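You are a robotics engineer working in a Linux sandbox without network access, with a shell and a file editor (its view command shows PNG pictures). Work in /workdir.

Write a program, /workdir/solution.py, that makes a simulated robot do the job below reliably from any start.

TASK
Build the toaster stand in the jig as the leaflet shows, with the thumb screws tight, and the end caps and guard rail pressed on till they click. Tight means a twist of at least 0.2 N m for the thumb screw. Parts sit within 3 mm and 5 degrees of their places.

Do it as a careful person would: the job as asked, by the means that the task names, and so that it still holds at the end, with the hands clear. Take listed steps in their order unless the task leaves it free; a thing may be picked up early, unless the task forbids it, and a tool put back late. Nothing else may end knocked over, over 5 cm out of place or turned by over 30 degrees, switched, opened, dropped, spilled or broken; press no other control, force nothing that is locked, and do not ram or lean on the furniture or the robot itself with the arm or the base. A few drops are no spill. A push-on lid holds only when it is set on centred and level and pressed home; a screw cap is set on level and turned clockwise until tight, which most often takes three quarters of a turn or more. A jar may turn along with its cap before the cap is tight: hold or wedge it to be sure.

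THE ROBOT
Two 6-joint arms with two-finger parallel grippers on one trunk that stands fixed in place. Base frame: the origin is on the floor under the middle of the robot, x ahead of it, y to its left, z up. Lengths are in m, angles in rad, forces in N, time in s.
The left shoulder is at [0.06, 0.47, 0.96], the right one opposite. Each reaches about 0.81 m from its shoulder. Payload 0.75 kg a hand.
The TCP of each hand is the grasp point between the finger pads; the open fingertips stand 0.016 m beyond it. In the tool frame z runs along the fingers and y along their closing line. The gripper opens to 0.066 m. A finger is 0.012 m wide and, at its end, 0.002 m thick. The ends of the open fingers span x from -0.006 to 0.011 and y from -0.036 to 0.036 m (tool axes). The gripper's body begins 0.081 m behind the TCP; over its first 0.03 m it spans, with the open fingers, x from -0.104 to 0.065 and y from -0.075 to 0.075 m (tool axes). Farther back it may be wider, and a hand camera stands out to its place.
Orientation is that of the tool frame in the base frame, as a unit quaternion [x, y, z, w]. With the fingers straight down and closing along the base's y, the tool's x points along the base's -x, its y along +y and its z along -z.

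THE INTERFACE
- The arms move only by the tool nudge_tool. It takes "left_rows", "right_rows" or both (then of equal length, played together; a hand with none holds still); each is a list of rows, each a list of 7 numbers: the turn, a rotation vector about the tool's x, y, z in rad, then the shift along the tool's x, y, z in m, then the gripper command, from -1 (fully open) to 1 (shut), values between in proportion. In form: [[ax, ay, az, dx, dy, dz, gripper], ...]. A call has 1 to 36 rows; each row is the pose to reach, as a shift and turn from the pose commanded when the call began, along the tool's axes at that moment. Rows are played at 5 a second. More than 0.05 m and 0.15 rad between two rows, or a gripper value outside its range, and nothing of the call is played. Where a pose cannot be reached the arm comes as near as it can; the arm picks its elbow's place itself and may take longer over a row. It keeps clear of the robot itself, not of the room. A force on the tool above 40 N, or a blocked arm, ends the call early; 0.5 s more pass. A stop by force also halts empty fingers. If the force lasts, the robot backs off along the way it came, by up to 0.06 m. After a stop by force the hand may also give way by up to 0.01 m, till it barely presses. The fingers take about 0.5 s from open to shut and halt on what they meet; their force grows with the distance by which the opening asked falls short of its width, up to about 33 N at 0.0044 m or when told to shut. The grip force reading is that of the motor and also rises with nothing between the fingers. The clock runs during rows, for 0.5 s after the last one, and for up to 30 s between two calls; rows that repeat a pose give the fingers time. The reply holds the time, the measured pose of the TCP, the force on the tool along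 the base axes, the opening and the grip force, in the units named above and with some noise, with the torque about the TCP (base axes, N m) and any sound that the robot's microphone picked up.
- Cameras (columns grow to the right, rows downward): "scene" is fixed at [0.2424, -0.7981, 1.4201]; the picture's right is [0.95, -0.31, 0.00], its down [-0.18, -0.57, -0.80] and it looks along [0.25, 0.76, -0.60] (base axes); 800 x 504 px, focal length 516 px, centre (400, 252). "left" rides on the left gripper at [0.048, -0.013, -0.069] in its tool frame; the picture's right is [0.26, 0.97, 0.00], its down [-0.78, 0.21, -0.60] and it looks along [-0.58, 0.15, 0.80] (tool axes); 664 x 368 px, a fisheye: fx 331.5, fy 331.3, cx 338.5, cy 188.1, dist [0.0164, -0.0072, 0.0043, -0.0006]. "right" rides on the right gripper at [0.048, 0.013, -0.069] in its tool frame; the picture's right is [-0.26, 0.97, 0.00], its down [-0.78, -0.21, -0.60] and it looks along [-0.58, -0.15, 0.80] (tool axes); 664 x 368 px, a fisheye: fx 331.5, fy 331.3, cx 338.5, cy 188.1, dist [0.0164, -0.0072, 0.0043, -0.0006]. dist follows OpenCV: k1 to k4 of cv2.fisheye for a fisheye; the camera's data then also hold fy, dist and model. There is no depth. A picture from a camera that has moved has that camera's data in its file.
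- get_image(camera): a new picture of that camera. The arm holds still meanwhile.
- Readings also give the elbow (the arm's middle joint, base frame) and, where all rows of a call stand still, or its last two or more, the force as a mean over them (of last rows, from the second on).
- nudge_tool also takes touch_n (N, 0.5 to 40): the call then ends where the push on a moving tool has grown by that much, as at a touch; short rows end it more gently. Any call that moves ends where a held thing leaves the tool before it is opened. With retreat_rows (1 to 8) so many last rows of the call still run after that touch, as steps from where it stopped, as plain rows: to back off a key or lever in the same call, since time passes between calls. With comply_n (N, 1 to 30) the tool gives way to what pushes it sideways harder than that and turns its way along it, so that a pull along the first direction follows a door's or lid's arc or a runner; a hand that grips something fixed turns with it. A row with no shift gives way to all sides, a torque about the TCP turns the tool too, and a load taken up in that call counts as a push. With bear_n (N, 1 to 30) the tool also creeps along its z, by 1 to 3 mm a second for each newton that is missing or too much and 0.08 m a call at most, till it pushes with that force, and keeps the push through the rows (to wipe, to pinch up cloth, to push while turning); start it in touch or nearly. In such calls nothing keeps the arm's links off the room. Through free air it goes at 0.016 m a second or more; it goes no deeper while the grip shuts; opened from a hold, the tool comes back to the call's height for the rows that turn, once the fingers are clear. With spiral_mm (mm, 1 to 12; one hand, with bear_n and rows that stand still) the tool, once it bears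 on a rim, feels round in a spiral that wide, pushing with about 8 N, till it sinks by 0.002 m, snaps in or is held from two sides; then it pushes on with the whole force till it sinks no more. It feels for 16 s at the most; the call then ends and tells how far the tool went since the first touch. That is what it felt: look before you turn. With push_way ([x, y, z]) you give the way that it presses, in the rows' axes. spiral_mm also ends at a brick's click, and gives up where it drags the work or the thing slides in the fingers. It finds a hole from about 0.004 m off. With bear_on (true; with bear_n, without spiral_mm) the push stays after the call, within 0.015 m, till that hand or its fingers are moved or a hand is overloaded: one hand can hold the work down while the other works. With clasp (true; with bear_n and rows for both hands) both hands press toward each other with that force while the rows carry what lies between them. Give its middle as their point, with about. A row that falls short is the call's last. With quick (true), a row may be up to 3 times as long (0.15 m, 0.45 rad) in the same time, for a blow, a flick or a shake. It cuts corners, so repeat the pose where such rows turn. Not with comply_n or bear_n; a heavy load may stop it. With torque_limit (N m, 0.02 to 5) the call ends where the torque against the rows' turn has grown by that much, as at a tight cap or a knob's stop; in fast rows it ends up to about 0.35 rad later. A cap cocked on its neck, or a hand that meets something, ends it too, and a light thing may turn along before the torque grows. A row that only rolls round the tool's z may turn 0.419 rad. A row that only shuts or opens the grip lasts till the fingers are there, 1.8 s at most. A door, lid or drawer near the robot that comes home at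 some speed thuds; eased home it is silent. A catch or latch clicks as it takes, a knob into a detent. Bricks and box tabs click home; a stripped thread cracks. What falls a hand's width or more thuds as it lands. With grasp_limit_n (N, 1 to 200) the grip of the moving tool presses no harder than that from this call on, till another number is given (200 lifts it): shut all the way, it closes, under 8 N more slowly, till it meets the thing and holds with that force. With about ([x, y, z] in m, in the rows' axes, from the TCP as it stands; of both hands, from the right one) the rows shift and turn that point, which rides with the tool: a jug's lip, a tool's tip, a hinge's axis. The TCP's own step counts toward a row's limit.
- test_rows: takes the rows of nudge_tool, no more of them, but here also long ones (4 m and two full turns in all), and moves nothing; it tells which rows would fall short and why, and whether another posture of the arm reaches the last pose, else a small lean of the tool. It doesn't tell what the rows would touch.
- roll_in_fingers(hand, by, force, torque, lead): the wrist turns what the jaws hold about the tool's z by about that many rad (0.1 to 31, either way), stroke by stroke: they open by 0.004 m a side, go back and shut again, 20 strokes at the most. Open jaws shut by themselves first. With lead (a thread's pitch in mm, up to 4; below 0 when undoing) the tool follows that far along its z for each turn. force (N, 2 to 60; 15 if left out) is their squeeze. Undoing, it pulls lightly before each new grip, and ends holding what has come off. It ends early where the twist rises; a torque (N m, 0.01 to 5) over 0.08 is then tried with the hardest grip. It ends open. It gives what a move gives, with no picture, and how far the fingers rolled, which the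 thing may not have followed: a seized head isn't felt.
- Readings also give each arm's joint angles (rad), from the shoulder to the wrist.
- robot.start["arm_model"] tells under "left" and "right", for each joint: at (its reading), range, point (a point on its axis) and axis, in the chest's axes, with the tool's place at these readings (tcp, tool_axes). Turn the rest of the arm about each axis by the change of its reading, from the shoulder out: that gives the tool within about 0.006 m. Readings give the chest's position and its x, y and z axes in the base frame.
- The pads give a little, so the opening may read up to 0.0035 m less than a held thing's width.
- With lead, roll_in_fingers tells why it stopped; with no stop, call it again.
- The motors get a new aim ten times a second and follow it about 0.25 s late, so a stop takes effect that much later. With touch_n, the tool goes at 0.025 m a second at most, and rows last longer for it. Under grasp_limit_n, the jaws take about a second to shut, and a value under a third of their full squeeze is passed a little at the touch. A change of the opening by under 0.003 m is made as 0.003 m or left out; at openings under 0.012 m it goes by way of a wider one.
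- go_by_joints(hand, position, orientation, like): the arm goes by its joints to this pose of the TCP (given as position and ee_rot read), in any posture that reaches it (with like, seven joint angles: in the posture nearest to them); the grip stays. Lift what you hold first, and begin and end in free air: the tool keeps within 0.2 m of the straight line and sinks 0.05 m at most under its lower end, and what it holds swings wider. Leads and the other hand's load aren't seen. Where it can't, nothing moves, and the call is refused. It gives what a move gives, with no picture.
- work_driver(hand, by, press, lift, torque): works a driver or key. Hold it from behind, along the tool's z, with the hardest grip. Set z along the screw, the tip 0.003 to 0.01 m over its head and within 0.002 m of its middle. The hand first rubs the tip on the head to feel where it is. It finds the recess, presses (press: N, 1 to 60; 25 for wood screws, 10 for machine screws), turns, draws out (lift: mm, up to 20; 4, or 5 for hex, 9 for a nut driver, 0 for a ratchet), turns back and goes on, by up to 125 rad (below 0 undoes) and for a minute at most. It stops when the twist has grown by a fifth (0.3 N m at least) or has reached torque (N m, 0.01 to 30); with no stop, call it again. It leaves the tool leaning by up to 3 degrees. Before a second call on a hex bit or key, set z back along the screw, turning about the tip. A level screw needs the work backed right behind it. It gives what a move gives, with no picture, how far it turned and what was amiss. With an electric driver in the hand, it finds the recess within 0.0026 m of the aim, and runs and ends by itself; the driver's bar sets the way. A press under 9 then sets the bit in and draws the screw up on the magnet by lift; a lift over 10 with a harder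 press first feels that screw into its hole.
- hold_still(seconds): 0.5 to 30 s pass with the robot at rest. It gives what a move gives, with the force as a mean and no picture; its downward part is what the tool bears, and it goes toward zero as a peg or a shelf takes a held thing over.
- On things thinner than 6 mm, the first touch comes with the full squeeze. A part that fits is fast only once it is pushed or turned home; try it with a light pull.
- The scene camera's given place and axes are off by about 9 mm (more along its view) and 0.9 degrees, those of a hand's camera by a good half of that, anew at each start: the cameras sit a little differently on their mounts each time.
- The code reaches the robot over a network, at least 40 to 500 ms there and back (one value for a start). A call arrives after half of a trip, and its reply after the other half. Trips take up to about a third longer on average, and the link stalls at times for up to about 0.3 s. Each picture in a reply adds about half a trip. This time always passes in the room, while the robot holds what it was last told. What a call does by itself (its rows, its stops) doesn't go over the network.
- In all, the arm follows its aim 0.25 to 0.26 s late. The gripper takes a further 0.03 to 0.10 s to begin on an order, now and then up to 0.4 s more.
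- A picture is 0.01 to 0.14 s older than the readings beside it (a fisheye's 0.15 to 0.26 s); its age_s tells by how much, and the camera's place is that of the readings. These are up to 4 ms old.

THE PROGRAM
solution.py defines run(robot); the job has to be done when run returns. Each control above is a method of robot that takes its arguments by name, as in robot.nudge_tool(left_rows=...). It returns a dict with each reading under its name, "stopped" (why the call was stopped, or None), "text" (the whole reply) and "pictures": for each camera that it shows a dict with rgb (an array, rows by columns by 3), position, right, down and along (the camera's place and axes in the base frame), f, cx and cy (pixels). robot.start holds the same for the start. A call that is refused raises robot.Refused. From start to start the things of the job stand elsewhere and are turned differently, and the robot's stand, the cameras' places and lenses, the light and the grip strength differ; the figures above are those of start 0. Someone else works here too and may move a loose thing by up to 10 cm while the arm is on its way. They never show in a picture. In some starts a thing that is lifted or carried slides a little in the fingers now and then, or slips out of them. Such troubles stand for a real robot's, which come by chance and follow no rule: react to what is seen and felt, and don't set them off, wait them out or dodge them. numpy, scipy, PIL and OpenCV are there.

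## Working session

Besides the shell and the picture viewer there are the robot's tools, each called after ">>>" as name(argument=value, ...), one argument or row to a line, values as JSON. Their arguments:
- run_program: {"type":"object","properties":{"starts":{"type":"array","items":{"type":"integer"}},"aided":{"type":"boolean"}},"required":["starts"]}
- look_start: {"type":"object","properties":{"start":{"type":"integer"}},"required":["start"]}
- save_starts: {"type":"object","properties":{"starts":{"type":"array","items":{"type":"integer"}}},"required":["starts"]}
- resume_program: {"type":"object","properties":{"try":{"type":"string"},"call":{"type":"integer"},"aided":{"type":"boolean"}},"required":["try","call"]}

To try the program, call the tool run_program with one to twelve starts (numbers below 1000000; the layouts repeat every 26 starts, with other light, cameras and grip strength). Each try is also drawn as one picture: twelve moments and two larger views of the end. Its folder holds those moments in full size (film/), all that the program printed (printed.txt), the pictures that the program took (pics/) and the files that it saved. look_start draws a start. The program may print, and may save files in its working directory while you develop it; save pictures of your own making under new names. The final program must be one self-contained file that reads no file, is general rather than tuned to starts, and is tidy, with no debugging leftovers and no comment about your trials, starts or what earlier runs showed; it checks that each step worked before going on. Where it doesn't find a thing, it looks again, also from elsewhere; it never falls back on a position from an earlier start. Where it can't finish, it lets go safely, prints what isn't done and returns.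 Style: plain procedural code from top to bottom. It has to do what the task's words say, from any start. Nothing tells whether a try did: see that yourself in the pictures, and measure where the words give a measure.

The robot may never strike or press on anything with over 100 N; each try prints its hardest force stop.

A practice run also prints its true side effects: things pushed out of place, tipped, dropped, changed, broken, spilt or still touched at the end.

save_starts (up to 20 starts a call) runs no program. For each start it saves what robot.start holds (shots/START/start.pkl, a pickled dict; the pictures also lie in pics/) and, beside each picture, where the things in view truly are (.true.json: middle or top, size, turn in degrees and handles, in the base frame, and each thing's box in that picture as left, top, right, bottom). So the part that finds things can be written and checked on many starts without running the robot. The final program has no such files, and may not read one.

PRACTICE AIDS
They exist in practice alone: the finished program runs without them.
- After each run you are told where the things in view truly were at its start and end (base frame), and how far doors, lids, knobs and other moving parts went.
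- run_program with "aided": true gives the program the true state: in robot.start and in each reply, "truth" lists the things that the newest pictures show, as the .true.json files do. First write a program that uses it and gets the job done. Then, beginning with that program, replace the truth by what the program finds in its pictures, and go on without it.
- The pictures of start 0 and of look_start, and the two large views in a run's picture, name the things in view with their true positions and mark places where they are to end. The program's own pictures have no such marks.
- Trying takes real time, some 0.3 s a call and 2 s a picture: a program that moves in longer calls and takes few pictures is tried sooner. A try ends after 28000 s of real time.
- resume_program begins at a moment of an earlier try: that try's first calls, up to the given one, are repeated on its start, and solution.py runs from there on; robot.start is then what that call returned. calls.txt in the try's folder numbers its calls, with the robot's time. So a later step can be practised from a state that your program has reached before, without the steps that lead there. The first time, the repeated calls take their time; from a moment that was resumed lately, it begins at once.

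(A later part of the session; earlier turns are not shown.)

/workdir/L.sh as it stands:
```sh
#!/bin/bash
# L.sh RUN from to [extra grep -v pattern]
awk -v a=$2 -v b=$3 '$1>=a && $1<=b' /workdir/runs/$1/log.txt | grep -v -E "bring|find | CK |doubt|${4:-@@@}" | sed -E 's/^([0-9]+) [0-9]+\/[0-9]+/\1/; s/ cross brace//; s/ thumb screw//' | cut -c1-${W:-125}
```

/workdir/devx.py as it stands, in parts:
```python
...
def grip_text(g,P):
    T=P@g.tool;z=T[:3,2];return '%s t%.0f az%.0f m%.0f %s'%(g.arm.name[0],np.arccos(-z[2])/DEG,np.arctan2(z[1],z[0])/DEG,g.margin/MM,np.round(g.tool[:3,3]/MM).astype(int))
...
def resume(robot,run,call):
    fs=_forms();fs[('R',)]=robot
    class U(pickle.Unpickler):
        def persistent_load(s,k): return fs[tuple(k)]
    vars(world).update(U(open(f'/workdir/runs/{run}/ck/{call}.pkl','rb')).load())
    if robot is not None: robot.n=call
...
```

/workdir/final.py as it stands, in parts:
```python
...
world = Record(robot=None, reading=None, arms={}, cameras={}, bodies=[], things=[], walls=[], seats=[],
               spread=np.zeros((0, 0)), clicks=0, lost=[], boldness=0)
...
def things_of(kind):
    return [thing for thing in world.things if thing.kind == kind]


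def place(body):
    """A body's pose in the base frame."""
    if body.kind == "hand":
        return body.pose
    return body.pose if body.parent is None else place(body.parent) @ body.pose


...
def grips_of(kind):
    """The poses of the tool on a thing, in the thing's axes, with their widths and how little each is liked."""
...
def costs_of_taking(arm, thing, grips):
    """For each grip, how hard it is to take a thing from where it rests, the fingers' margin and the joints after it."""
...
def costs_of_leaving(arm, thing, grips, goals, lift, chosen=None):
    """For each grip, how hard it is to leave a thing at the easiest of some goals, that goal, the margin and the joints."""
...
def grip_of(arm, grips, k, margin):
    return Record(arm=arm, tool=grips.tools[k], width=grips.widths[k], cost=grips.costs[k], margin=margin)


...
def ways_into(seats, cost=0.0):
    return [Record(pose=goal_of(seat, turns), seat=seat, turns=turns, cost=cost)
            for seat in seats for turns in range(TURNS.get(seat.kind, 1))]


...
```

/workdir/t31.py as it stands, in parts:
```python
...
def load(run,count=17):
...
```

```bash
cd /workdir; cat > t51.py <<'EOF'
import json
def st(s):
    out={}
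    for c in ('scene','left','right'):
        for t in json.load(open(f'/workdir/shots/{s%26}/pics/000_{c}.true.json'))['things']: out[(t['name'],tuple(t['centre']))]=t
    return list(out.values())
for s in range(26):
    T=st(s);j=[t for t in T if 'jig' in t['name']][0]['centre'];o=[]
    for t in T:
        if t['name'] in('utensil hook','thumb screw','end cap','cross brace','guard rail') and (t['tilt']>5 or t['name']=='utensil hook' and abs(t['centre'][2]-.784)>.003):
            c=t['centre'];o.append('%s(%d,%d,%d t%d)'%(t['name'].split()[1][0:2],1000*(c[0]-j[0]),1000*(c[1]-j[1]),1000*(c[2]-.74),t['tilt']))
    print(s,int(j[0]*1000),int(j[1]*1000),' '.join(o))
EOF
python t51.py; tail -12 runs/035_start94/printed.txt | cut -c1-200
```

```text
0 603 -40 ho(-189,134,14 t83) ho(-208,80,14 t83) ho(-166,-148,14 t82) sc(-190,187,23 t159)
1 553 -40 ho(-199,46,14 t83) ho(-153,159,9 t90) ho(-177,-154,14 t83) ho(-209,110,14 t83) ho(-201,-90,14 t83)
2 603 -90 ho(-216,124,14 t83) ho(-173,155,14 t82) ho(-205,-19,14 t83) ho(-167,-172,14 t83) ho(-206,-86,14 t83) sc(-260,158,18 t69) sc(-203,57,18 t69)
3 573 -189 ho(-223,77,14 t83) ho(-176,-164,12 t90) ho(-223,-61,14 t83) ho(-221,-114,14 t83) sc(-226,145,18 t69)
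4 603 -40 ho(-196,147,14 t83) ho(-179,-136,14 t83) sc(-232,130,18 t69) sc(-260,88,17 t104)
5 553 -40 ho(-242,184,16 t81) ho(-199,48,14 t83) ho(-157,-139,25 t80) ho(-268,162,20 t38) ho(-202,-103,14 t83) sc(-271,133,15 t98) sc(-174,158,18 t69)
6 553 -190 ho(-176,-156,14 t83) ho(-201,73,14 t83) ho(-198,-35,14 t83) sc(-276,124,9 t69)
7 553 -190 ho(-190,149,14 t83) ho(-179,45,44 t7) ho(-184,-80,14 t83)
8 603 -140 ho(-188,138,14 t83) ho(-191,-141,14 t83) ho(-183,6,14 t83) sc(-222,128,18 t69)
9 553 -40 ho(-175,158,14 t106) ho(-202,-130,14 t83) ho(-216,21,15 t87) ho(-151,2,16 t80)
10 553 -240 ho(-194,12,14 t83) ho(-180,138,14 t83) ho(-180,-163,14 t82) sc(-245,187,9 t69) sc(-268,109,18 t109)
11 553 -40 ho(-181,68,14 t83) ho(-178,-57,44 t6) ho(-186,1,14 t83) ho(-180,-146,14 t83)
12 653 -190 ho(-134,87,28 t180) ho(-208,-21,14 t83) ho(-191,-164,14 t82) ho(-133,-13,28 t180) sc(-197,137,18 t69)
13 553 -90 br(-36,-186,7 t180) ho(-193,84,14 t83) ho(-186,4,14 t83) ho(-190,-49,14 t83) ho(-203,-164,14 t82) sc(-206,160,18 t69) sc(-265,133,16 t100)
14 553 -140 br(-204,-214,24 t7) ho(-195,-147,14 t83) sc(-279,99,14 t51)
15 553 -140 ho(-202,31,14 t83) ho(-205,154,14 t83) ho(-196,-132,14 t83) sc(-252,192,13 t90)
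16 603 -240 ho(-269,110,12 t78) ho(-201,-112,14 t83) ho(-145,-4,28 t180) ho(-155,-188,5 t83) ho(-196,-43,14 t83) sc(-198,158,18 t69)
17 603 -190 ho(-230,169,20 t119) ho(-83,-177,28 t180) ho(-182,-143,14 t83) ho(-184,-77,25 t80) sc(-166,189,14 t51)
18 553 -40 ho(-223,182,22 t103) ho(-202,89,14 t83) ho(-200,-46,14 t83) ho(-206,-135,14 t83) ho(-184,-1,44 t9) sc(-257,166,17 t103)
19 653 -140 ho(-207,-31,14 t83) ho(-180,-169,9 t91) sc(-165,148,18 t69)
20 603 -190 ho(-159,150,14 t82) ho(-206,66,14 t83) ho(-154,-187,5 t83) ho(-196,-119,14 t83)
21 553 -40 ho(-203,-58,14 t83) ho(-207,-157,14 t83) sc(-202,137,18 t69) sc(-294,110,19 t180)
22 603 -140 ho(-181,143,14 t83) ho(-206,-74,14 t83) ho(-174,-174,14 t106) sc(-260,172,17 t105)
23 553 -40 ho(-194,167,14 t83) ho(-136,-55,28 t180) ho(-147,151,28 t180) ho(-184,-102,14 t83) ho(-195,23,14 t83) sc(-271,151,15 t97) sc(-212,112,18 t69)
24 603 -90 ho(-206,99,14 t83) ho(-155,165,15 t83) ho(-156,-158,13 t79) ho(-188,-79,14 t83) sc(-228,196,9 t69) sc(-195,32,18 t69)
25 553 -40 ho(-180,157,14 t82)
shelf: there is no way there
shelf: there is no way there
shelf: there is no way there
shelf: there is no way there
shelf: there is no way there
hook: it cannot be set in as it is held
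hook: it cannot be set in as it is held
hook: it cannot be set in as it is held
hook: it cannot be set in as it is held
hook: it is not where it was
hook: it is not where it was
Not done: hook 3, hook 4, hook 5
```

```bash
cd /workdir; W=170 ./L.sh 035_start94 987 9999 "view |before|lifted|sink|wigg|where|tray [0-9]\.|follow" | head -90; grep -E "^[0-9]{1,2} .*find hook \*" runs/035_start94/log.txt | cut -c1-120
```

```text
987 PLAN hook 27 direct 5.83 r t37 az-60 m5 [-5  8 20] -> r t50 az-90 m9 [-5  8 20] hook 1 0
994 shut 18.9 of 19.2
996 held 0.77 211.0 [-0.0 0.0 0.0 -0.0 0.0 -0.0] op 18.9
996 PLAN hook 27 direct 3.21 r t39 az-59 m5 [-5  8 21] -> r t49 az-87 m9 [-5  8 21] hook 1 0
1001 held 0.82 226.0 [2.5 -1.7 1.1 0.4 0.1 -0.1] op 18.9
1014 PLAN hook 25 put down 11.88 r t18 az131 m5 [-1 15 -2] -> r t21 az-19 m5 [-1 15 -2]  0
1022 shut 29.0 of 29.5
1024 held 0.73 311.0 [-0.0 0.0 -0.0 -0.0 0.0 0.0] op 28.8
1024 PLAN hook 25 put down 6.75 r t20 az136 m5 [-1 15 -1] -> r t21 az-19 m9 [-1 15 -1]  2
1027 held 0.76 306.0 [0.0 0.0 -0.5 -0.4 0.3 0.1] op 28.8
1032 put down (0.75 227) 
1032 PLAN hook 25 lodge 8.52 r t35 az93 m9 [-5  8 18] -> r t50 az-90 m9 [-5  8 18] place in the tray 0
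1038 shut 18.9 of 19.2
1040 held 0.79 221.0 [-0.0 0.0 0.0 0.0 0.0 0.1] op 18.9
1040 PLAN hook 25 put down 6.78 r t35 az91 m5 [-5  7 17] -> r t36 az91 m9 [-5  7 17]  1
1042 held 0.79 239.0 [-0.7 -3.0 -1.0 0.7 0.0 -0.8] op 18.9
1048 put down (0.85 160) 
1048 PLAN hook 25 lodge 9.47 r t35 az90 m9 [-5  8 18] -> r t50 az-90 m9 [-5  8 18] place in the tray 0
1057 shut 18.9 of 19.2
1059 held far 0.83 200.0 [-2.0 3.4 -0.2 -0.8 0.9 -3.1]
1059 held 0.67 238.0 [0.0 0.0 0.0 -0.0 -0.0 0.1] op 18.9
1061 held 0.76 320.0 [-0.0 0.0 0.0 -0.0 -0.0 0.1] op 18.9
1061 PLAN hook 25 lodge 6.43 r t35 az89 m5 [-5 11 18] -> r t49 az-88 m9 [-5 11 18] place in the tray 0
1065 held 0.76 264.0 [1.4 -0.3 1.4 -1.5 -0.5 3.0] op 18.9
1078 PLAN hook 25 direct 2.48 r t2 az-42 m9 [-8  0 22] -> r t0 az156 m9 [-8  0 22] hook 2 0
1086 shut 13.0 of 13.8
1092 held 0.80 96.0 [0.0 -0.0 0.0 0.0 -0.0 0.0] op 12.8
1092 PLAN hook 25 direct 2.84 r t2 az-62 m5 [-9  0 20] -> r t3 az-138 m9 [-9  0 20] hook 2 0
1097 held 0.78 188.0 [1.7 1.3 0.4 -0.7 0.2 0.3] op 12.8
1109 PLAN hook 24 set aside 19.00 r t46 az9 m9 [-5  8 -4] -> r t130 az-89 m9 [-5  8 -4] hook 3 1
1116 shut 19.0 of 19.2
1118 held 0.75 201.0 [0.0 -0.0 0.0 0.0 -0.0 -0.1] op 19.0
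1118 PLAN none
1124 TROUBLE it cannot be set in as it is held
1132 PLAN hook 28 set aside 18.77 r t16 az8 m9 [-5 12  2] -> r t100 az-89 m9 [-5 12  2] hook 3 1
1139 shut 18.9 of 19.2
1141 held 0.78 159.0 [0.0 -0.0 0.0 0.0 0.0 0.0] op 18.9
1141 PLAN none
1145 TROUBLE it cannot be set in as it is held
1153 PLAN hook 29 direct 2.82 r t1 az-39 m9 [-5  5 21] -> r t10 az-90 m9 [-5  5 21] hook 3 0
1161 shut 18.9 of 19.2
1163 held far 0.55 84.0 [1.4 2.2 0.5 -1.2 0.9 -0.8]
1163 held 0.55 87.0 [-0.0 0.0 -0.0 0.1 -0.0 -0.0] op 18.9
1165 held far 0.82 168.0 [14.7 91.0 -0.3 -5.0 0.6 8.7]
1165 held 0.53 113.0 [-0.0 0.0 -0.0 0.1 -0.0 -0.0] op 18.9
1165 PLAN none
1171 TROUBLE it cannot be set in as it is held
1181 PLAN hook 30 set aside 17.64 r t19 az59 m9 [-5 12  2] -> r t100 az-89 m9 [-5 12  2] hook 3 1
1188 shut 18.9 of 19.2
1190 held 0.82 170.0 [-0.0 0.0 0.0 0.1 -0.0 0.1] op 18.9
1190 PLAN none
1196 TROUBLE it cannot be set in as it is held
1206 PLAN hook 26 rake 19.47 r t30 az75 m0 [ 2 22 11] -> r t30 az75 m0 [ 2 22 11]  1
1220 PLAN hook 33 rake 19.40 r t30 az90 m0 [-5 26  8] -> r t30 az90 m0 [-5 26  8]  1
1233 PLAN hook 34 rake 19.42 r t10 az45 m0 [-4 23 12] -> r t10 az45 m0 [-4 23 12]  1
1247 PLAN hook 32 set aside 21.00 r t76 az1 m9 [12  2 -2] -> r t90 az-169 m9 [12  2 -2] hook 3 1
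1262 PLAN hook 31 set aside 26.36 r t69 az-3 m9 [12  2 -2] -> r t90 az-169 m9 [12  2 -2] hook 3 2
1274 PLAN none
1295 PLAN none
43 233/36 find hook * [413.0 -283.8 755.4] tilt 83.7 fit 0.85 hue 0.75 n 411
43 238/37 find hook * [408.4 -352.4 755.1] tilt 83.6 fit 0.82 hue 0.72 n 381
43 243/38 find hook * [455.8 -427.8 745.3] tilt 83.7 fit 0.86 hue 0.71 n 313
43 257/41 find hook * [338.1 -128.1 751.5] tilt 76.2 fit 0.72 hue 0.73 n 366
```

```bash
cd /workdir; W=150 ./L.sh 035_start98 1089 9999 "view |before|lifted|wigg|tray [0-9]\.|follow|shut|held [01]" | grep -v "sink [0-9]" | tail -62; sed -n 1,21p src/i_find.py;  sed -n 158,290p src/i_find.py
```

```text
1112 sink -3.00 is 0.58 0.62 12.9
1119 PLAN hook 26 put down 9.54 r t17 az5 m5 [-5 12  2] -> r t17 az-90 m9 [-5 12  2]  0
1127 PLAN hook 26 put down 8.06 r t16 az4 m5 [-5 12  1] -> r t17 az114 m9 [-5 12  1]  2
1136 put down (0.87 158) 
1136 PLAN hook 25 hand over 9.68 l t32 az-68 m9 [-9 11 -2] -> r t26 az74 m9 [-5 -3 20]  0
1144 PLAN hook 25 hand over 8.12 l t33 az-69 m5 [-8 11 -2] -> r t5 az132 m9 [-5  3 20]  0
1154 TROUBLE the fingers have missed it
1154 PLAN hook 25 hand over 8.26 l t87 az-100 m5 [-8 12 -2] -> r t23 az70 m9 [-5 -3 20]  0
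1165 TROUBLE the fingers have missed it
1165 PLAN hook 25 hand over 8.84 l t73 az-68 m5 [-8 11 -1] -> r t32 az96 m9 [-5 -6 21]  0
1180 PLAN hook 25 direct 2.54 r t32 az93 m5 [-5 -7 22] -> r t43 az88 m9 [-5 -7 22] hook 5 0
1188 sink -3.00 is 0.01 0.95 18.8
1195 PLAN hook 26 put down 8.45 r t23 az-57 m5 [-5 10 16] -> r t23 az90 m9 [-5 10 16]  0
1205 PLAN hook 26 put down 7.65 r t23 az-58 m5 [-5  9 16] -> r t24 az89 m9 [-5  9 16]  0
1214 put down (0.90 125) 
1214 PLAN hook 26 direct 5.05 r t43 az93 m9 [-5  6 21] -> r t40 az-92 m9 [-5  6 21] hook 1 0
1224 TROUBLE the fingers have missed it
1233 PLAN hook 24 put down 10.55 r t15 az12 m9 [-5 12  2] -> r t17 az-90 m9 [-5 12  2]  0
1244 PLAN none
1248 TROUBLE it cannot be set in as it is held
1259 PLAN hook 29 put down 10.44 r t33 az14 m9 [-9 11 -2] -> r t31 az-12 m5 [-9 11 -2]  0
1268 PLAN hook 29 put down 7.39 r t32 az14 m5 [-8 10 -2] -> r t28 az-15 m9 [-8 10 -2]  1
1275 put down (0.80 149) 
1275 PLAN hook 29 direct 3.62 r t40 az85 m9 [-5 11 17] -> r t40 az-92 m9 [-5 11 17] hook 1 0
1284 PLAN hook 29 direct 2.59 r t43 az86 m5 [-5 12 20] -> r t40 az-92 m9 [-5 12 20] hook 1 0
1295 sink -3.00 is 1.22 0.87 18.8
1302 PLAN hook 28 rake 19.45 r t10 az-30 m0 [-5 24 10] -> r t10 az-30 m0 [-5 24 10]  1
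1321 PLAN hook 31 rake 19.53 r t10 az135 m0 [-6 24  8] -> r t10 az135 m0 [-6 24  8]  1
1335 PLAN hook 32 rake 19.43 r t10 az90 m0 [-4 23  7] -> r t10 az90 m0 [-4 23  7]  1
1348 PLAN hook 33 rake 19.38 r t10 az120 m0 [-5 24  8] -> r t10 az120 m0 [-5 24  8]  1
1364 PLAN hook 34 rake 19.46 r t20 az75 m0 [-1 23 10] -> r t20 az75 m0 [-1 23 10]  1
1379 PLAN hook 35 rake 19.43 r t30 az90 m0 [ 2 22  8] -> r t30 az90 m0 [ 2 22  8]  1
1394 PLAN hook 36 rake 19.42 r t20 az120 m0 [-4 24  6] -> r t20 az120 m0 [-4 24  6]  1
1409 PLAN hook 37 rake 19.45 r t20 az135 m0 [-4 23  6] -> r t20 az135 m0 [-4 23  6]  1
1423 PLAN hook 38 put down 11.52 r t14 az-21 m3 [-5 11 14] -> r t13 az-0 m9 [-5 11 14]  1
1432 PLAN none
1436 TROUBLE it cannot be set in as it is held
1444 PLAN hook 39 direct 6.12 r t62 az64 m5 [-5 -5 21] -> r t10 az90 m9 [-5 -5 21] hook 2 1
1447 TROUBLE it is not where it was
1448 PLAN hook 30 rake 20.31 r t50 az-0 m0 [ -8 -11 -60] -> r t50 az-0 m0 [ -8 -11 -60]  1
1465 PLAN none
1486 PLAN hook 41 direct 2.67 r t42 az-20 m9 [-5 -2 22] -> r t20 az89 m9 [-5 -2 22] hook 2 0
1490 TROUBLE it is not where it was
1491 PLAN hook 40 direct 6.51 r t54 az-21 m9 [-5  4 20] -> r t30 az-92 m9 [-5  4 20] hook 2 0
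1502 PLAN hook 40 put down 8.38 r t54 az-21 m5 [-4  5 25] -> r t51 az5 m9 [-4  5 25]  0
1509 put down (0.86 118) 
1509 PLAN hook 40 put down 8.05 r t13 az8 m9 [-5 11 14] -> r t13 az-0 m9 [-5 11 14]  0
1518 PLAN hook 40 put down 5.68 r t13 az3 m5 [-5 13 15] -> r t11 az3 m9 [-5 13 15]  1
1525 put down (0.91 124) 
1525 PLAN hook 40 put down 8.33 r t20 az-6 m9 [-5 11 14] -> r t13 az-0 m9 [-5 11 14]  0
1535 PLAN hook 40 put down 6.66 r t18 az-6 m5 [-5 10 14] -> r t16 az-6 m9 [-5 10 14]  0
1543 put down (0.90 128) 
1543 PLAN hook 40 direct 4.22 r t52 az-1 m9 [-5  9 19] -> r t30 az-90 m9 [-5  9 19] hook 2 0
1553 PLAN hook 40 direct 2.83 r t53 az-2 m5 [-5  8 21] -> r t31 az-91 m9 [-5  8 21] hook 2 0
1564 sink -3.00 is 1.56 0.13 18.8
1571 PLAN none
1594 PLAN hook 42 set aside 20.82 r t47 az17 m9 [ 1  0 19] -> r t40 az180 m9 [ 1  0 19] hook 4 1
1606 TROUBLE the fingers have missed it
1614 PLAN hook 43 direct 2.92 r t5 az-15 m9 [-5  3 22] -> r t0 az169 m9 [-5  3 22] hook 4 0
1623 PLAN hook 43 direct 3.05 r t7 az-17 m5 [-5  4 24] -> r t5 az-86 m9 [-5  4 24] hook 4 0
1628 held far 0.63 179.0 [-1.3 -0.9 0.9 -0.2 -0.9 0.7]
1633 sink -3.00 is 4.39 1.53 18.8


# ---------------------------------------------------------------- finding things

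CUES = {"frame": ("dark",), "shelf": ("dark",), "brace": ("dark",), "rail": ("steel",), "cap": ("teal",),
        "screw": ("brass", "steel"), "hook": ("white", "steel"), "frame tray": ("wood",), "shelf tray": ("wood",),
        "small tray": ("wood",)}
COUNTS = {"frame": 2, "shelf": 1, "brace": 3, "rail": 1, "frame tray": 1, "shelf tray": 1, "small tray": 1, "cap": 4,
          "screw": 4, "hook": 5}
RESTS = {"hook": [np.eye(3), turn(np.pi * X), turn(83 * DEG * X), turn(-83 * DEG * X)],
         "screw": [np.eye(3), turn(np.pi * X), turn(69 * DEG * X)]}
RAISED = {"frame": 0.012, "shelf": 0.025, "brace": 0.03, "rail": 0.012, "cap": 0.04, "screw": 0.04, "hook": 0.04}
TRAY_PLACES = {"cap": ("small tray", 0, [(0, -32 - 42 * k, 8.5) for k in range(4)]),
               "screw": ("small tray", 0, [(0, 153 - 46.3 * k, 22.8) for k in range(4)]),
               "hook": ("small tray", 0, [(71.2, k * POCKET_PITCH, 58.6) for k in range(-2, 3)]),
               "frame": ("frame tray", 0, [(0, -9, 8.4), (0, -74, 8.4)]),
               "brace": ("frame tray", 0, [(0, 54 + 44 * k, 24) for k in range(3)]),
               "shelf": ("shelf tray", 90, [(0, 6.5, 20.4)]),
               "rail": ("shelf tray", 0, [(0, 143, 8.5)])}


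def overlap(kind, T):
    """The share of a thing's outline that would lie inside other things."""
    balls = placed_balls(T, FORMS[kind].balls)
    gaps = [gap_to(balls, thing.form, place(thing)) - (4 if thing.kind == kind else -2) * MM for thing in world.things]
    return float((np.min([*gaps, balls[:, 2] - TABLE + 3 * MM], 0) < 0).mean())


def tray_places(kind):
    """The places that a tray has for parts of a kind, in the tray's axes."""
    _, yaw, places = TRAY_PLACES[kind]
    return [pose(np.multiply(at, MM), turn(yaw * DEG * Z)) for at in places]


def usual_places(kind):
    """Where parts of a kind would be if they were in their tray, and where a tray would be under its large parts."""
    if kind in TRAY_PLACES:
        return [place(tray) @ at for tray in things_of(TRAY_PLACES[kind][0]) for at in tray_places(kind)]
    under = [place(part) @ inverse(at) for part in things_of(kind.split()[0]) for at in tray_places(part.kind)]
    return [pose((*T[:2, 3], TABLE), turn(yaw_of(T) * Z)) for T in under]


def variants(kind, T):
    """Poses in which a thing looks much as in this one."""
    if kind in ("frame", "shelf"):
        return [T @ pose(R=turn(np.pi * Z))]
    if "tray" in kind:
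        return [turned(T, np.pi * Z, middle_of(FORMS[kind], T))]
    if kind == "cap":
        quarters = [X, -X, Y, -Y, 2 * X]
        return [turned(T, T[:3, :3] @ axis * np.pi / 2, middle_of(FORMS[kind], T)) for axis in quarters]
    return []


def rough_score(kind, views, T, blockers):
    """How well a pose, or one within some millimetres of it, lies on the pictures' edges."""
    pieces, score = joined(gather([(FORMS[kind], T)]), blockers), 0
    shifts = 2.5 * MM * np.array(list(itertools.product((0, -1, 1), repeat=3)))
    for view in views:
        line = outline(view, FORMS[kind], T, pieces, view.hulls, 5)
        score += map_score(view, line, line.pixels + np.tensordot(shifts, line.slope, (1, 2)), 2) - 0.15 * len(line.index)
    return np.max(score)


def best_pose(kind, views, poses, count, likely=()):
    """Of several poses of a thing at one place, the one that fits the pictures best; the likely ones are all tried."""
    views, blockers = best_views(kind, views, poses[0], 4), thing_hulls()
    if kind == "brace":
        T = try_pose(kind, views, poses[0]).pose
        poses, count = [*poses, *(T @ pose(x * X) for x in np.arange(-0.12, 0.121, 0.008))], 2
    poses = sorted(poses, key=lambda T: -rough_score(kind, views, T, blockers) + 200 * overlap(kind, T))
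    tried = [try_pose(kind, views, T) for T in poses[:count]] + [try_pose(kind, views, T, (1.2,)) for T in likely]
    best = max(tried, key=lambda each: each.merit * (overlap(kind, each.pose) < 0.15))
    return max([best] + [try_pose(kind, views, T, (2, 1)) for T in variants(kind, best.pose)], key=lambda each: each.merit)


def blank(field, form, T):
    """Take a thing out of a field."""
    hot = np.flatnonzero(np.maximum.reduce(list(field.values.values())) > 0.15)
    z, x, y = np.unravel_index(hot, next(iter(field.values.values())).shape)
    balls = np.column_stack([field.low + field.pitch * np.column_stack([x, y, z]), 0 * x])
    for part in np.array_split(np.arange(len(hot)), len(hot) // 20000 + 1):
        inside = hot[part][gap_to(balls[part], form, T) < max(2 * field.pitch, 4 * MM)]
        for values in field.values.values():
            values.ravel()[inside] = 0.1


def judged(kind, found, field):
    """A find is good if it lies on the edges, has its colour, rests on something and is not inside anything."""
    tone, corners = CUES[kind][0], placed_balls(found.pose, np.pad(FORMS[kind].corners, ((0, 0), (0, 1))))
    found.hue = field.values[tone].ravel()[cells_of(field, carry(found.pose, probes_of(kind, tone)[0]))].mean()
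    afloat = kind in SMALL and room_gap(corners, obstacles(walls=False)) > 4 * MM
    found.good = (found.fit > 0.62 + 0.1 * afloat and found.count > (40 if kind in SMALL else 200)
                  and found.hue > 0.25 * (kind in SMALL) and overlap(kind, found.pose) < 0.15)
    if found.good:
        blank(field, FORMS[kind], found.pose)
    return found


def next_find(kind, views, field):
    """The thing that the field suggests most, laid on the pictures' edges; None if it suggests nothing."""
    suggested = [(T, score) for T, score in proposals(kind, field)[:80] if score > 0.08 and overlap(kind, T) < 0.3]
    if not suggested:
        return None
    head = FORMS[kind].middles[0] if kind in SMALL else FORMS[kind].points.mean(0)
    poses, likely = ([T for T in some if norm(carry(T, head) - carry(suggested[0][0], head)) < 0.016]
                     for some in ([T for T, _ in suggested], usual_places(kind) + [lost.pose for lost in world.lost if lost.kind == kind]))
    found = best_pose(kind, views, poses[:40 if kind in SMALL else 6], {"hook": 4, "screw": 3}.get(kind, 1), likely)
    if not judged(kind, found, field).good:
        blank(field, FORMS[kind], suggested[0][0])
    return found


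def missing(kinds):
    return [kind for kind in kinds if len(things_of(kind)) < COUNTS[kind]]


def take_in(kind, views, field):
    """Add the missing things of a kind to what is known, as far as they are found."""
    usual = [best_pose(kind, views, [T], 1) for T in usual_places(kind) if kind not in SMALL and missing([kind])]
    usual, doubtful = sorted(usual, key=lambda found: found.merit), 0
    while missing([kind]) and doubtful < 5:
        found = judged(kind, usual.pop(), field) if usual else next_find(kind, views, field)
        if found is None:
            break
        if DEBUG: DEBUG(kind, found, found.good)  #D
        if not found.good:
            doubtful += not usual
            if kind in SMALL and found.fit > 0.45 and found.hue > 0.45:
                world.lost.insert(0, Record(kind=kind, pose=found.pose))
            continue
        level = 3 if kind in SMALL else 1 if kind == "brace" else 0.3
        thing = add_thing(kind, found.pose, size_of((level, level, 3 if kind in SMALL else 1), 2))
        for view in best_views(kind, views, found.pose, 4):
            measure(view, thing, thing.form, place(thing), thing_hulls(thing))
        take_reading(world.reading)


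def note_bearers():
    """Parts that stand in a tray go along with it."""
    for thing, tray in itertools.product(world.things, world.things):
        if thing.parent is None and thing.kind in TRAY_PLACES and "tray" in tray.kind:
            corners = carry(inverse(tray.pose) @ thing.pose, thing.form.corners)
            if corners[:, 2].min() > 5 * MM and (abs(corners.mean(0) - middle_of(tray.form, np.eye(4))) < np.ptp(tray.form.corners, axis=0) / 2)[:2].all():
                attach(thing, tray)


def search_in(kinds, views, low, high, pitch):
    if missing(kinds):
        field = field_of(views, sorted({tone for kind in missing(kinds) for tone in CUES[kind]}), low, high, pitch)
        for kind in kinds:
            take_in(kind, views, field)
        note_bearers()
DEBUG = None  #D
```

```bash
cd /workdir; W=150 ./L.sh 035_start98 1300 1435 "view |lifted|wigg|tray [0-9]\.|follow" | head -30; grep -E "find hook \*" runs/035_start98/log.txt | cut -c1-100 | sed -n '1,30p'; ls runs/035_start98/snap | awk -F. '$1>1300 && $1<1345' | tr '\n' ' '; W=150 ./L.sh 035_start98 1633 9999 | head -20;  cat lg.py
```

```text
1302 PLAN hook 28 rake 19.45 r t10 az-30 m0 [-5 24 10] -> r t10 az-30 m0 [-5 24 10]  1
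1321 PLAN hook 31 rake 19.53 r t10 az135 m0 [-6 24  8] -> r t10 az135 m0 [-6 24  8]  1
1335 PLAN hook 32 rake 19.43 r t10 az90 m0 [-4 23  7] -> r t10 az90 m0 [-4 23  7]  1
1348 PLAN hook 33 rake 19.38 r t10 az120 m0 [-5 24  8] -> r t10 az120 m0 [-5 24  8]  1
1364 PLAN hook 34 rake 19.46 r t20 az75 m0 [-1 23 10] -> r t20 az75 m0 [-1 23 10]  1
1379 PLAN hook 35 rake 19.43 r t30 az90 m0 [ 2 22  8] -> r t30 az90 m0 [ 2 22  8]  1
1394 PLAN hook 36 rake 19.42 r t20 az120 m0 [-4 24  6] -> r t20 az120 m0 [-4 24  6]  1
1409 PLAN hook 37 rake 19.45 r t20 az135 m0 [-4 23  6] -> r t20 az135 m0 [-4 23  6]  1
1423 PLAN hook 38 put down 11.52 r t14 az-21 m3 [-5 11 14] -> r t13 az-0 m9 [-5 11 14]  1
1426 before hook 38 (0.84 126) 
1428 before hook 38 (0.80 156) 
1430 shut 19.1 of 19.2
1432 held 0.80 197.0 [0.0 0.0 0.0 -0.0 -0.0 0.1] op 19.1
1432 PLAN none
40 230/34 find hook * [409.0 -308.9 756.1] tilt 83.5 fit 0.83 hue 0.69 n 355
40 234/36 find hook * [445.3 -38.5 755.6] tilt 83.4 fit 0.83 hue 0.81 n 390
40 238/36 find hook * [398.5 -123.6 755.9] tilt 82.9 fit 0.86 hue 0.69 n 325
40 243/38 find hook * [421.6 -189.4 785.4] tilt 1.90 fit 0.85 hue 0.65 n 222
40 247/39 find hook * [452.0 -377.2 745.8] tilt 83.7 fit 0.84 hue 0.69 n 354
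1233 3865/217 find hook * [556.0 -123.2 931.6] tilt 83.0 fit 0.77 hue 0.64 n 496
1259 3930/233 find hook * [456.8 -248.0 773.1] tilt 164.4 fit 0.63 hue 0.47 n 56
1321 4045/245 find hook * [439.4 -378.1 746.4] tilt 84.6 fit 0.81 hue 0.64 n 475
1335 4072/249 find hook * [466.7 -379.3 747.4] tilt 90.2 fit 0.83 hue 0.68 n 490
1348 4096/252 find hook * [439.6 -378.9 746.3] tilt 84.0 fit 0.83 hue 0.64 n 386
1364 4125/256 find hook * [471.2 -378.6 746.3] tilt 84.2 fit 0.84 hue 0.61 n 344
1379 4151/259 find hook * [444.9 -378.6 746.1] tilt 84.2 fit 0.83 hue 0.67 n 463
1394 4180/262 find hook * [473.6 -379.1 745.7] tilt 83.9 fit 0.85 hue 0.69 n 368
1409 4205/266 find hook * [446.6 -378.4 745.7] tilt 83.8 fit 0.81 hue 0.64 n 527
1423 4236/271 find hook * [475.6 -378.9 745.8] tilt 84.1 fit 0.83 hue 0.59 n 380
1444 4283/279 find hook * [731.4 -179.1 966.6] tilt 72.0 fit 0.81 hue 0.33 n 57
1486 4372/293 find hook * [583.6 -240.6 932.6] tilt 84.6 fit 0.83 hue 0.67 n 552
1486 4373/294 find hook * [686.3 -386.8 983.8] tilt 36.5 fit 0.72 hue 0.37 n 58
1594 4614/315 find hook * [693.3 -311.8 939.8] tilt 48.4 fit 0.73 hue 0.62 n 64
1614 4658/323 find hook * [560.6 -272.5 913.3] tilt 3.41 fit 0.88 hue 0.55 n 84
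1302.jpg 1321.jpg 1335.jpg 1633 sink -3.00 is 4.39 1.53 18.8
1634 wiggled 0.47
1636 where 0.59 142.0 stray 0.61 155.0 [-3.8 0.1 0.9 0.6 0.3 0.9]
1641 where 0.67 141.0 stray 0.68 119.0 [9.1 1.3 4.7 1.6 -0.4 1.4]
1641 view left (0.75 52) 
1641 view right (0.64 88) 
# lg.py RUN n1 n2 ... (or RUN:n) : sheet of snaps
import sys,cv2,numpy as np
run=None;ims=[]
for a in sys.argv[1:]:
    if 'start' in a: run=a;continue
    ims.append(cv2.imread(f'/workdir/runs/{run}/snap/{a}.jpg'))
n=len(ims);size=(830,460) if n<=2 else (700,388) if n<=4 else (560,310)
ims=[cv2.resize(i,size,interpolation=cv2.INTER_AREA) for i in ims if i is not None]
c=2 if len(ims)<=4 else 3
while len(ims)%c: ims.append(ims[0]*0)
cv2.imwrite('/workdir/v/c.png',np.vstack([np.hstack(ims[i:i+c]) for i in range(0,len(ims),c)]))
```

```bash
cd /workdir; ls runs/035_start98/snap | awk -F. '$1>1230 && $1<1645{print $1}' | sort -n | tr '\n' ' '; python lg.py 035_start98 1321 1426 1259 1614 1608 1641
```

```text
1233 1237 1239 1244 1257 1259 1262 1264 1268 1270 1275 1277 1280 1284 1290 1302 1321 1335 1348 1364 1379 1394 1409 1423 1426 1428 1432 1444 1446 1465 1476 1486 1489 1494 1496 1502 1504 1509 1511 1514 1518 1520 1525 1527 1529 1535 1537 1543 1546 1549 1553 1559 1571 1586 1594 1598 1601 1614 1617 1619 1623 1628 1641 [ WARN:0@0.018] global loadsave.cpp:275 findDecoder imread_('/workdir/runs/035_start98/snap/1608.jpg'): can't open/read file: check file path/integrity
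```

View /workdir/v/c.png

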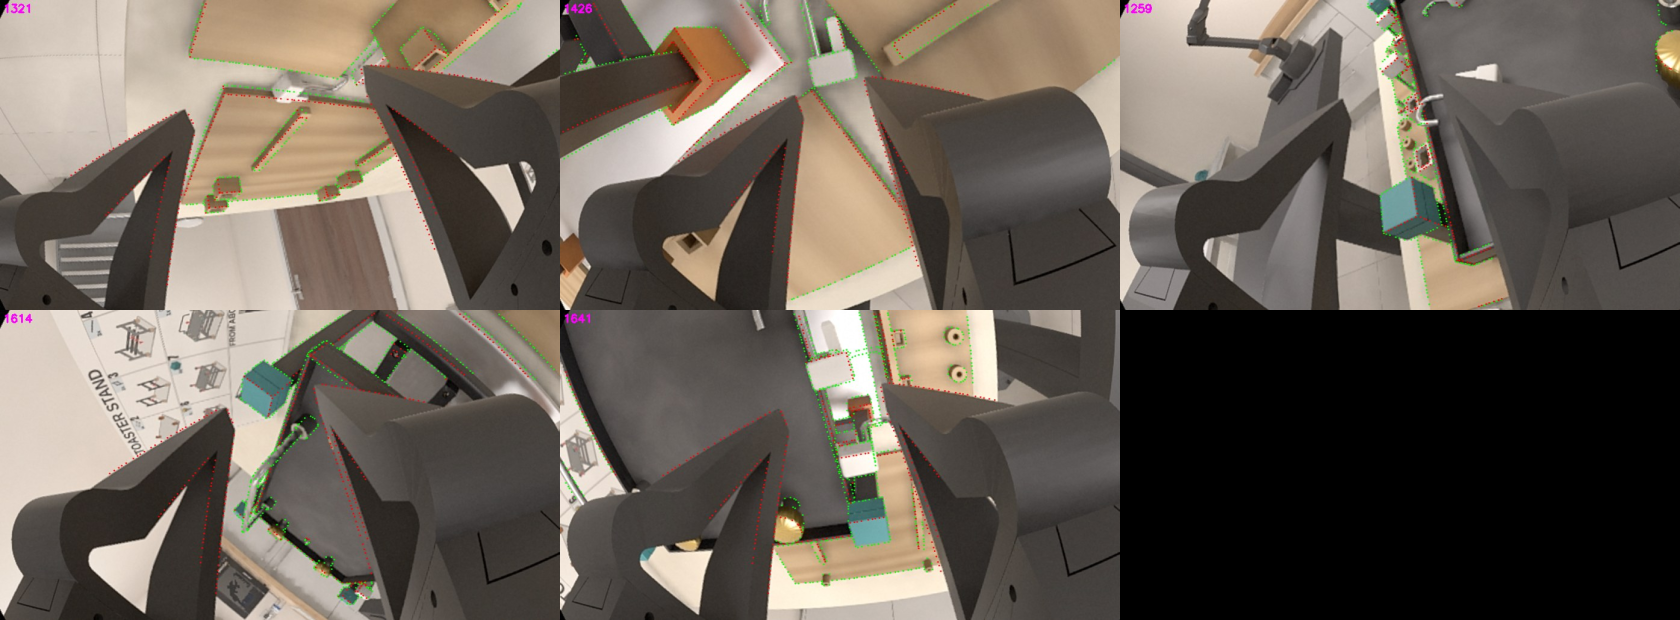

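```bash
cd /workdir; python - <<'EOF'
import cv2,numpy as np
ims=[cv2.imread(f'shots/{s}/pics/000_scene.png') for s in (16,23,12,17)]
ims=[cv2.resize(i,(800,504)) for i in ims]
cv2.imwrite('v/c.png',np.vstack([np.hstack(ims[:2]),np.hstack(ims[2:])]))
EOF
W=150 ./L.sh 035_start98 1144 1180 "view |lifted|wigg|tray [0-9]\.|follow" | head -30
```

```text
1144 held 0.82 138.0 [-0.0 0.0 0.0 0.1 0.0 -0.1] op 28.7
1144 PLAN hook 25 hand over 8.12 l t33 az-69 m5 [-8 11 -2] -> r t5 az132 m9 [-5  3 20]  0
1146 held 0.84 145.0 [-0.0 1.4 -0.4 0.3 -0.2 -0.5] op 28.7
1148 before hook 25 (0.80 83) 
1150 before hook 25 (0.78 100) 
1152 shut 23.8 of 19.2
1154 TROUBLE the fingers have missed it
1154 PLAN hook 25 hand over 8.26 l t87 az-100 m5 [-8 12 -2] -> r t23 az70 m9 [-5 -3 20]  0
1156 held 0.80 144.0 [-0.0 -1.1 -1.3 0.0 -0.4 0.1] op 28.7
1159 before hook 25 (0.93 23) 
1161 before hook 25 (0.91 29) 
1163 shut 22.4 of 19.2
1165 TROUBLE the fingers have missed it
1165 PLAN hook 25 hand over 8.84 l t73 az-68 m5 [-8 11 -1] -> r t32 az96 m9 [-5 -6 21]  0
1168 held 0.84 144.0 [0.9 -1.9 -2.0 -0.2 -0.7 -0.7] op 28.7
1170 before hook 25 (0.76 110) 
1172 before hook 25 (0.78 130) 
1175 shut 19.8 of 19.2
1180 held 0.77 151.0 [-0.0 0.0 -0.0 0.1 -0.0 -0.0] op 18.8
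1180 PLAN hook 25 direct 2.54 r t32 az93 m5 [-5 -7 22] -> r t43 az88 m9 [-5 -7 22] hook 5 0
```

View /workdir/v/c.png

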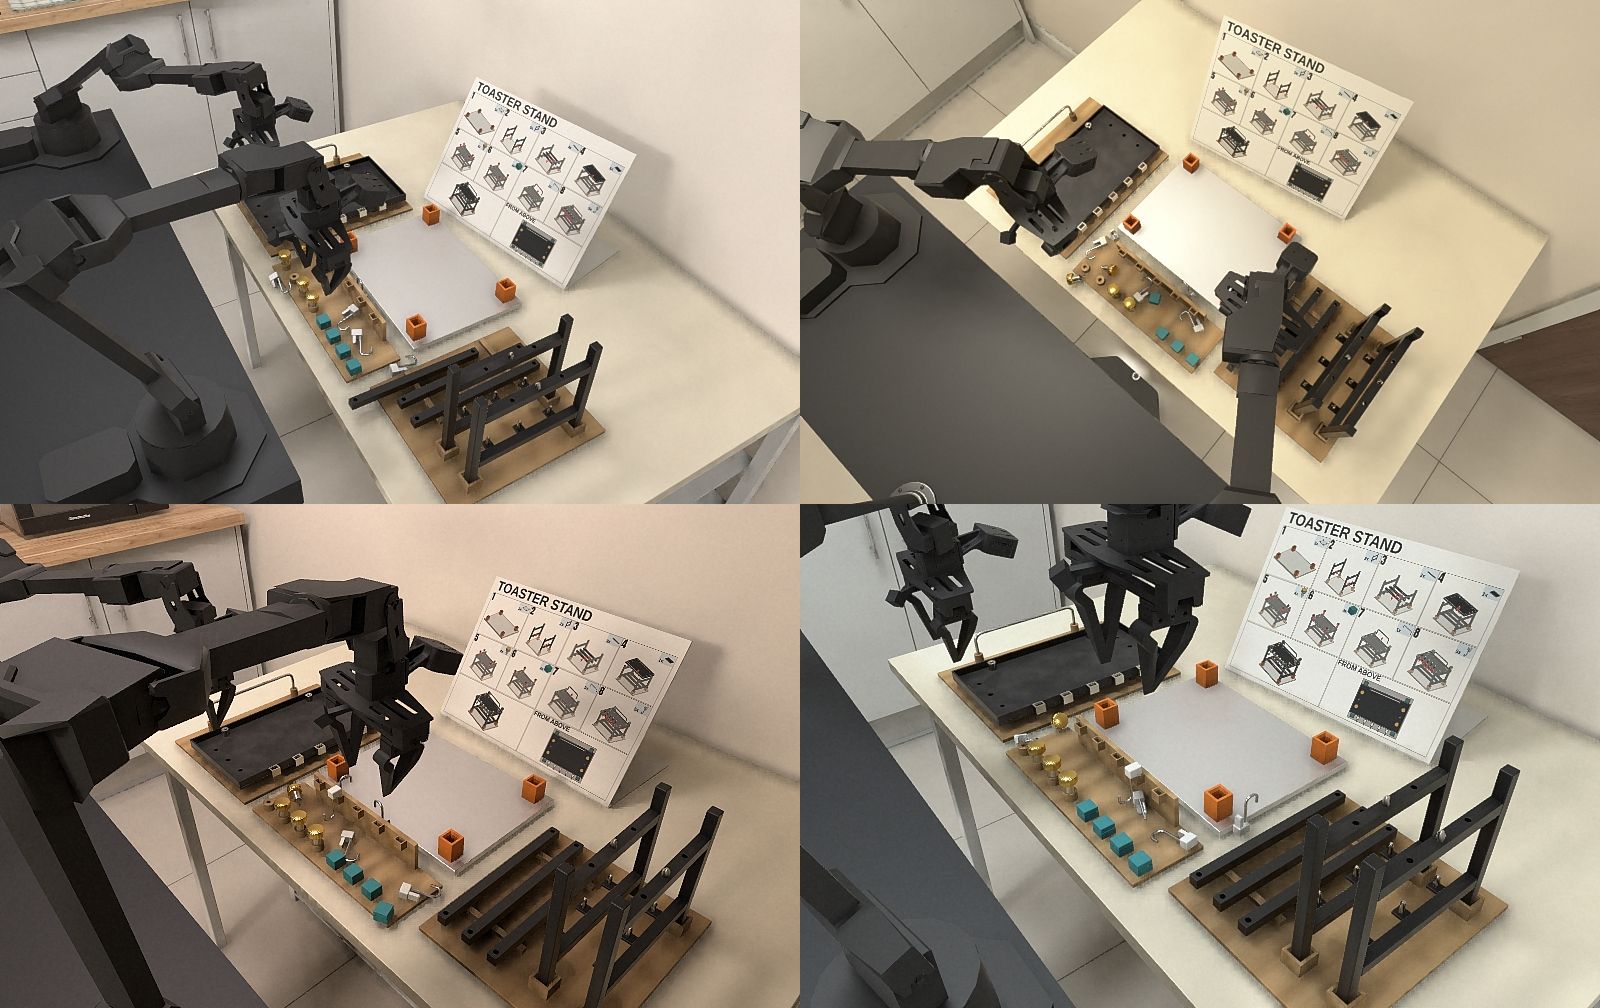

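```bash
cd /workdir; W=150 ./L.sh 035_start90 195 256 "view |before|lifted|follow" | head -50;  W=150 ./L.sh 035_start90 304 357 "view |before|lifted|follow" | head -40; ls runs/035_start90/snap | awk -F. '$1>195 && $1<260{print $1}' | sort -n | tr '\n' ' '
```

```text
195 held 0.90 205.0 [-0.0 -0.0 0.0 0.0 -0.0 -0.0] op 18.2
195 PLAN brace 12 direct 2.68 r t52 az-12 m5 [-55   4   3] -> r t52 az-12 m9 [-55   4   3] back 0
199 held 0.93 263.0 [-1.4 0.3 -0.2 0.4 -0.4 -2.5] op 18.2
208 sink 12.0 is 16.2 1.45 18.2
209 wiggled 16.5
210 wiggled 12.4
211 sink 4.00 is 7.90 4.05 13.2
212 wiggled 7.19
213 sink -3.00 is 4.63 5.83 13.2
214 wiggled 4.14
215 wiggled 4.15
220 held far 0.65 267.0 [1.0 -0.3 2.3 10.6 -1.4 -5.8]
220 held 0.51 233.0 [-2.1 0.4 -0.3 4.2 -0.2 -2.4] op 12.3
229 sink 12.0 is 12.7 0.53 12.3
230 sink 4.00 is 4.96 1.46 12.3
231 sink -3.00 is 1.39 2.70 12.3
236 where 0.42 392.0 stray 0.54 418.0 [-0.1 2.4 -2.4 2.1 -1.4 2.0]
241 where 0.34 428.0 stray 0.60 384.0 [2.0 -0.1 -6.5 -5.2 -3.9 -14.6]
243 where 0.33 599.0 stray 0.39 545.0 [0.9 2.4 -0.4 1.0 3.6 17.3]
245 where 0.32 730.0 stray 0.38 729.0 [1.4 2.3 0.1 -10.5 1.7 10.3]
245 TROUBLE it is not in its seat
256 PLAN brace 13 lodge 4.71 r t15 az2 m9 [-20   0  10] -> r t15 az90 m9 [-20   0  10] front 0
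304 held 0.87 201.0 [-0.0 -0.0 -0.0 0.3 -0.0 -0.1] op 17.9
304 PLAN brace 13 direct 2.83 r t52 az-13 m5 [-53   3   2] -> r t53 az-11 m9 [-53   3   2] back 0
309 held 0.90 228.0 [-2.2 0.4 -0.5 0.6 -0.2 -3.1] op 17.9
321 sink 12.0 is 17.1 1.86 17.6
322 wiggled 10.4
323 sink 4.00 is 8.94 1.10 13.4
324 wiggled 8.75
325 wiggled 8.40
330 held far 0.66 250.0 [7.5 4.8 16.8 -10.7 2.2 4.7]
330 held 0.51 299.0 [-3.0 0.8 -0.8 1.9 0.5 -3.5] op 12.6
342 sink 12.0 is 11.9 0.82 12.6
343 sink 4.00 is 3.93 0.39 12.6
344 sink -3.00 is -0.77 0.86 12.6
348 where 0.65 269.0 stray 0.66 263.0 [0.8 0.9 -0.1 -3.2 0.2 1.8]
353 where 0.35 342.0 stray 0.59 335.0 [2.9 2.1 4.2 7.7 0.5 -10.1]
355 where 0.30 517.0 stray 0.42 503.0 [1.4 3.7 0.8 1.6 -2.5 -7.3]
357 where 0.30 613.0 stray 0.42 604.0 [-0.5 2.8 -1.9 1.6 -2.0 -7.1]
357 TROUBLE it is not in its seat
199 202 206 220 223 225 236 245 256 259 
```

```bash
cd /workdir; cat > t52.py <<'EOF'
exec(open('/workdir/final.py').read());exec(open('/workdir/devx.py').read())
def trace(*a): pass
resume(None,'035_start97',267)
seats=[s for s in world.seats if s.kind=='brace' and not s.thing];th=[t for t in things_of('brace') if not t.done][0]
print(place(th)[:3,3],[s.name for s in seats]);G=grips_of('brace')
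for world.boldness in (0,2):
  for arm in world.arms.values():
    a=costs_of_taking(arm,th,G);b=costs_of_leaving(arm,th,G,ways_into(seats),.03)
    print(arm.name,world.boldness,np.isfinite(a.costs).sum(),np.isfinite(b.costs).sum(),np.isfinite(a.costs+b.costs).sum())
    for lab,c,P in (('take',a.costs,None),('leave',b.costs,1)):
        for k in np.argsort(c)[:3]:
            if np.isfinite(c[k]): print('  ',lab,'%.1f'%c[k],grip_text(grip_of(arm,G,k,0),place(th) if P is None else b.goals[k].pose),int(G.widths[k]*1000))
EOF
python t52.py; python - <<'EOF'
import re,glob,collections
# in-hand 'where' fits by kind and what followed
for f in sorted(glob.glob('/workdir/runs/03[45]*/log.txt')):
    kind=None;prev='';o=[]
    for l in open(f):
        w=l.split()
        if len(w)>3 and w[2]=='PLAN': kind=w[3]
        if len(w)>3 and w[2]=='where' and prev in('sink','wiggled') and float(w[3])<.66: o.append('%s@%s:%s/%s'%(kind,w[0],w[3],w[4][:-2]))
        if len(w)>2 and w[2] in('sink','wiggled','where','PLAN','press'): prev=w[2]
    print(f[-16:-8],' '.join(o))
EOF
```

```text
[ 0.564 -0.363  0.764] ['front cross brace']
left 0 0 0 0
right 0 29 298 0
   take 0.5 r t0 az60 m0 [-57   0  10] 15
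   take 0.5 r t15 az-0 m0 [-40   0  10] 15
   take 0.6 r t0 az60 m0 [-57   0   6] 15
   leave 0.1 r t42 az-15 m0 [56 -4  5] 21
   leave 0.1 r t42 az-15 m0 [-56   4   5] 21
   leave 0.1 r t42 az-15 m0 [-56   2   3] 21
left 2 0 0 0
right 2 44 410 0
   take 0.3 r t0 az60 m0 [-57   0   6] 15
   take 0.5 r t0 az60 m0 [-57   0  10] 15
   take 0.5 r t15 az-0 m0 [-40   0  10] 15
   leave 0.0 r t42 az-15 m0 [-16   4   5] 21
   leave 0.0 r t42 az-15 m0 [16 -4  5] 21
   leave 0.0 r t42 az-15 m0 [16 -2  3] 21
_start89 brace@242:0.41/324 cap@923:0.65/60
_start91 
_start93 
start100 
start101 rail@952:0.55/185
start102 
start103 
start111 
_start90 brace@236:0.42/392 brace@348:0.65/269 brace@430:0.51/263 brace@450:0.53/333 brace@473:0.41/223
_start94 brace@270:0.39/283 cap@878:0.61/115
_start95 
_start96 
_start97 
_start98 hook@1636:0.59/142
_start99 
```

```bash
cd /workdir; ls runs/035_start98 runs/035_start98/film | head -40; grep -E "slide|!! nudge_tool stopped" runs/035_start98/log.txt runs/035_start100/log.txt | cut -c1-140 | head -20; python - <<'EOF'
import json
d=json.load(open('/workdir/shots/20/pics/000_scene.true.json'));print([k for k in d]);print({k:v for k,v in d.items() if k!='things'});print(d['things'][0])
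EOF
```

```text
runs/035_start98:
calls.pkl
calls.txt
ck
film
film.png
lite.pkl
log.txt
printed.txt
snap
solution.py

runs/035_start98/film:
00_0s.png
01_107s.png
02_281s.png
03_574s.png
04_1102s.png
05_1509s.png
06_2078s.png
07_2097s.png
08_2464s.png
09_2885s.png
10_3376s.png
11_3785s.png
runs/035_start98/log.txt:869 3028/136 CK slide_jig
runs/035_start98/log.txt:876 3038/137 slide [-14.1 -14.4 -0.0] 0.00 -0.16
runs/035_start98/log.txt:879 3045/137 slide [-12.6 -14.1 -0.0] 7.03 -0.24
runs/035_start98/log.txt:882 3054/138 slide [-6.9 -14.1 -0.0] 11.6 -1.09
runs/035_start98/log.txt:885 3062/138 slide [-2.4 -13.4 -0.0] 16.8 -1.66
runs/035_start98/log.txt:888 3071/138 slide [0.7 -11.0 -0.0] 22.0 -1.79
runs/035_start98/log.txt:891 3080/139 slide [1.3 -8.6 -0.0] 25.0 -1.61
runs/035_start98/log.txt:894 3088/139 slide [1.3 -8.4 -0.0] 25.0 -1.62
runs/035_start98/log.txt:897 3096/139 slide [1.3 -8.3 -0.0] 25.0 -1.61
runs/035_start98/log.txt:900 3104/140 slide [1.3 -8.2 -0.0] 25.0 -1.61
runs/035_start98/log.txt:903 3113/140 slide [1.3 -8.1 -0.0] 25.0 -1.58
runs/035_start98/log.txt:988 3322/160 !! nudge_tool stopped in row 4 (right hand): the force on the tool passed its limit at 40 N (the readi
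runs/035_start100/log.txt:819 2777/140 CK slide_jig
runs/035_start100/log.txt:825 2785/140 slide [-24.0 23.9 -0.0] 0.00 0.02
runs/035_start100/log.txt:826 2789/140 !! nudge_tool stopped in row 4 (left hand): the force on the tool passed its limit at 40 N (the readi
runs/035_start100/log.txt:828 2791/141 slide [-21.9 22.8 -0.0] 5.80 0.02
runs/035_start100/log.txt:829 2795/141 !! nudge_tool stopped in row 4 (left hand): the force on the tool passed its limit at 40 N (the readi
runs/035_start100/log.txt:831 2798/141 slide [-19.8 22.0 -0.0] 11.6 0.22
runs/035_start100/log.txt:832 2801/141 !! nudge_tool stopped in row 4 (left hand): the force on the tool passed its limit at 40 N (the readi
runs/035_start100/log.txt:834 2804/141 slide [-18.3 20.8 -0.0] 17.6 0.38
['time_s', 'things']
{'time_s': 0.0}
{'name': 'assembly jig', 'centre': [0.603, -0.19, 0.764], 'size': [0.34, 0.25, 0.048], 'yaw': -90.0, 'tilt': 0, 'foot_top_z': [0.74, 0.788], 'box': [298, 191, 546, 362]}
```

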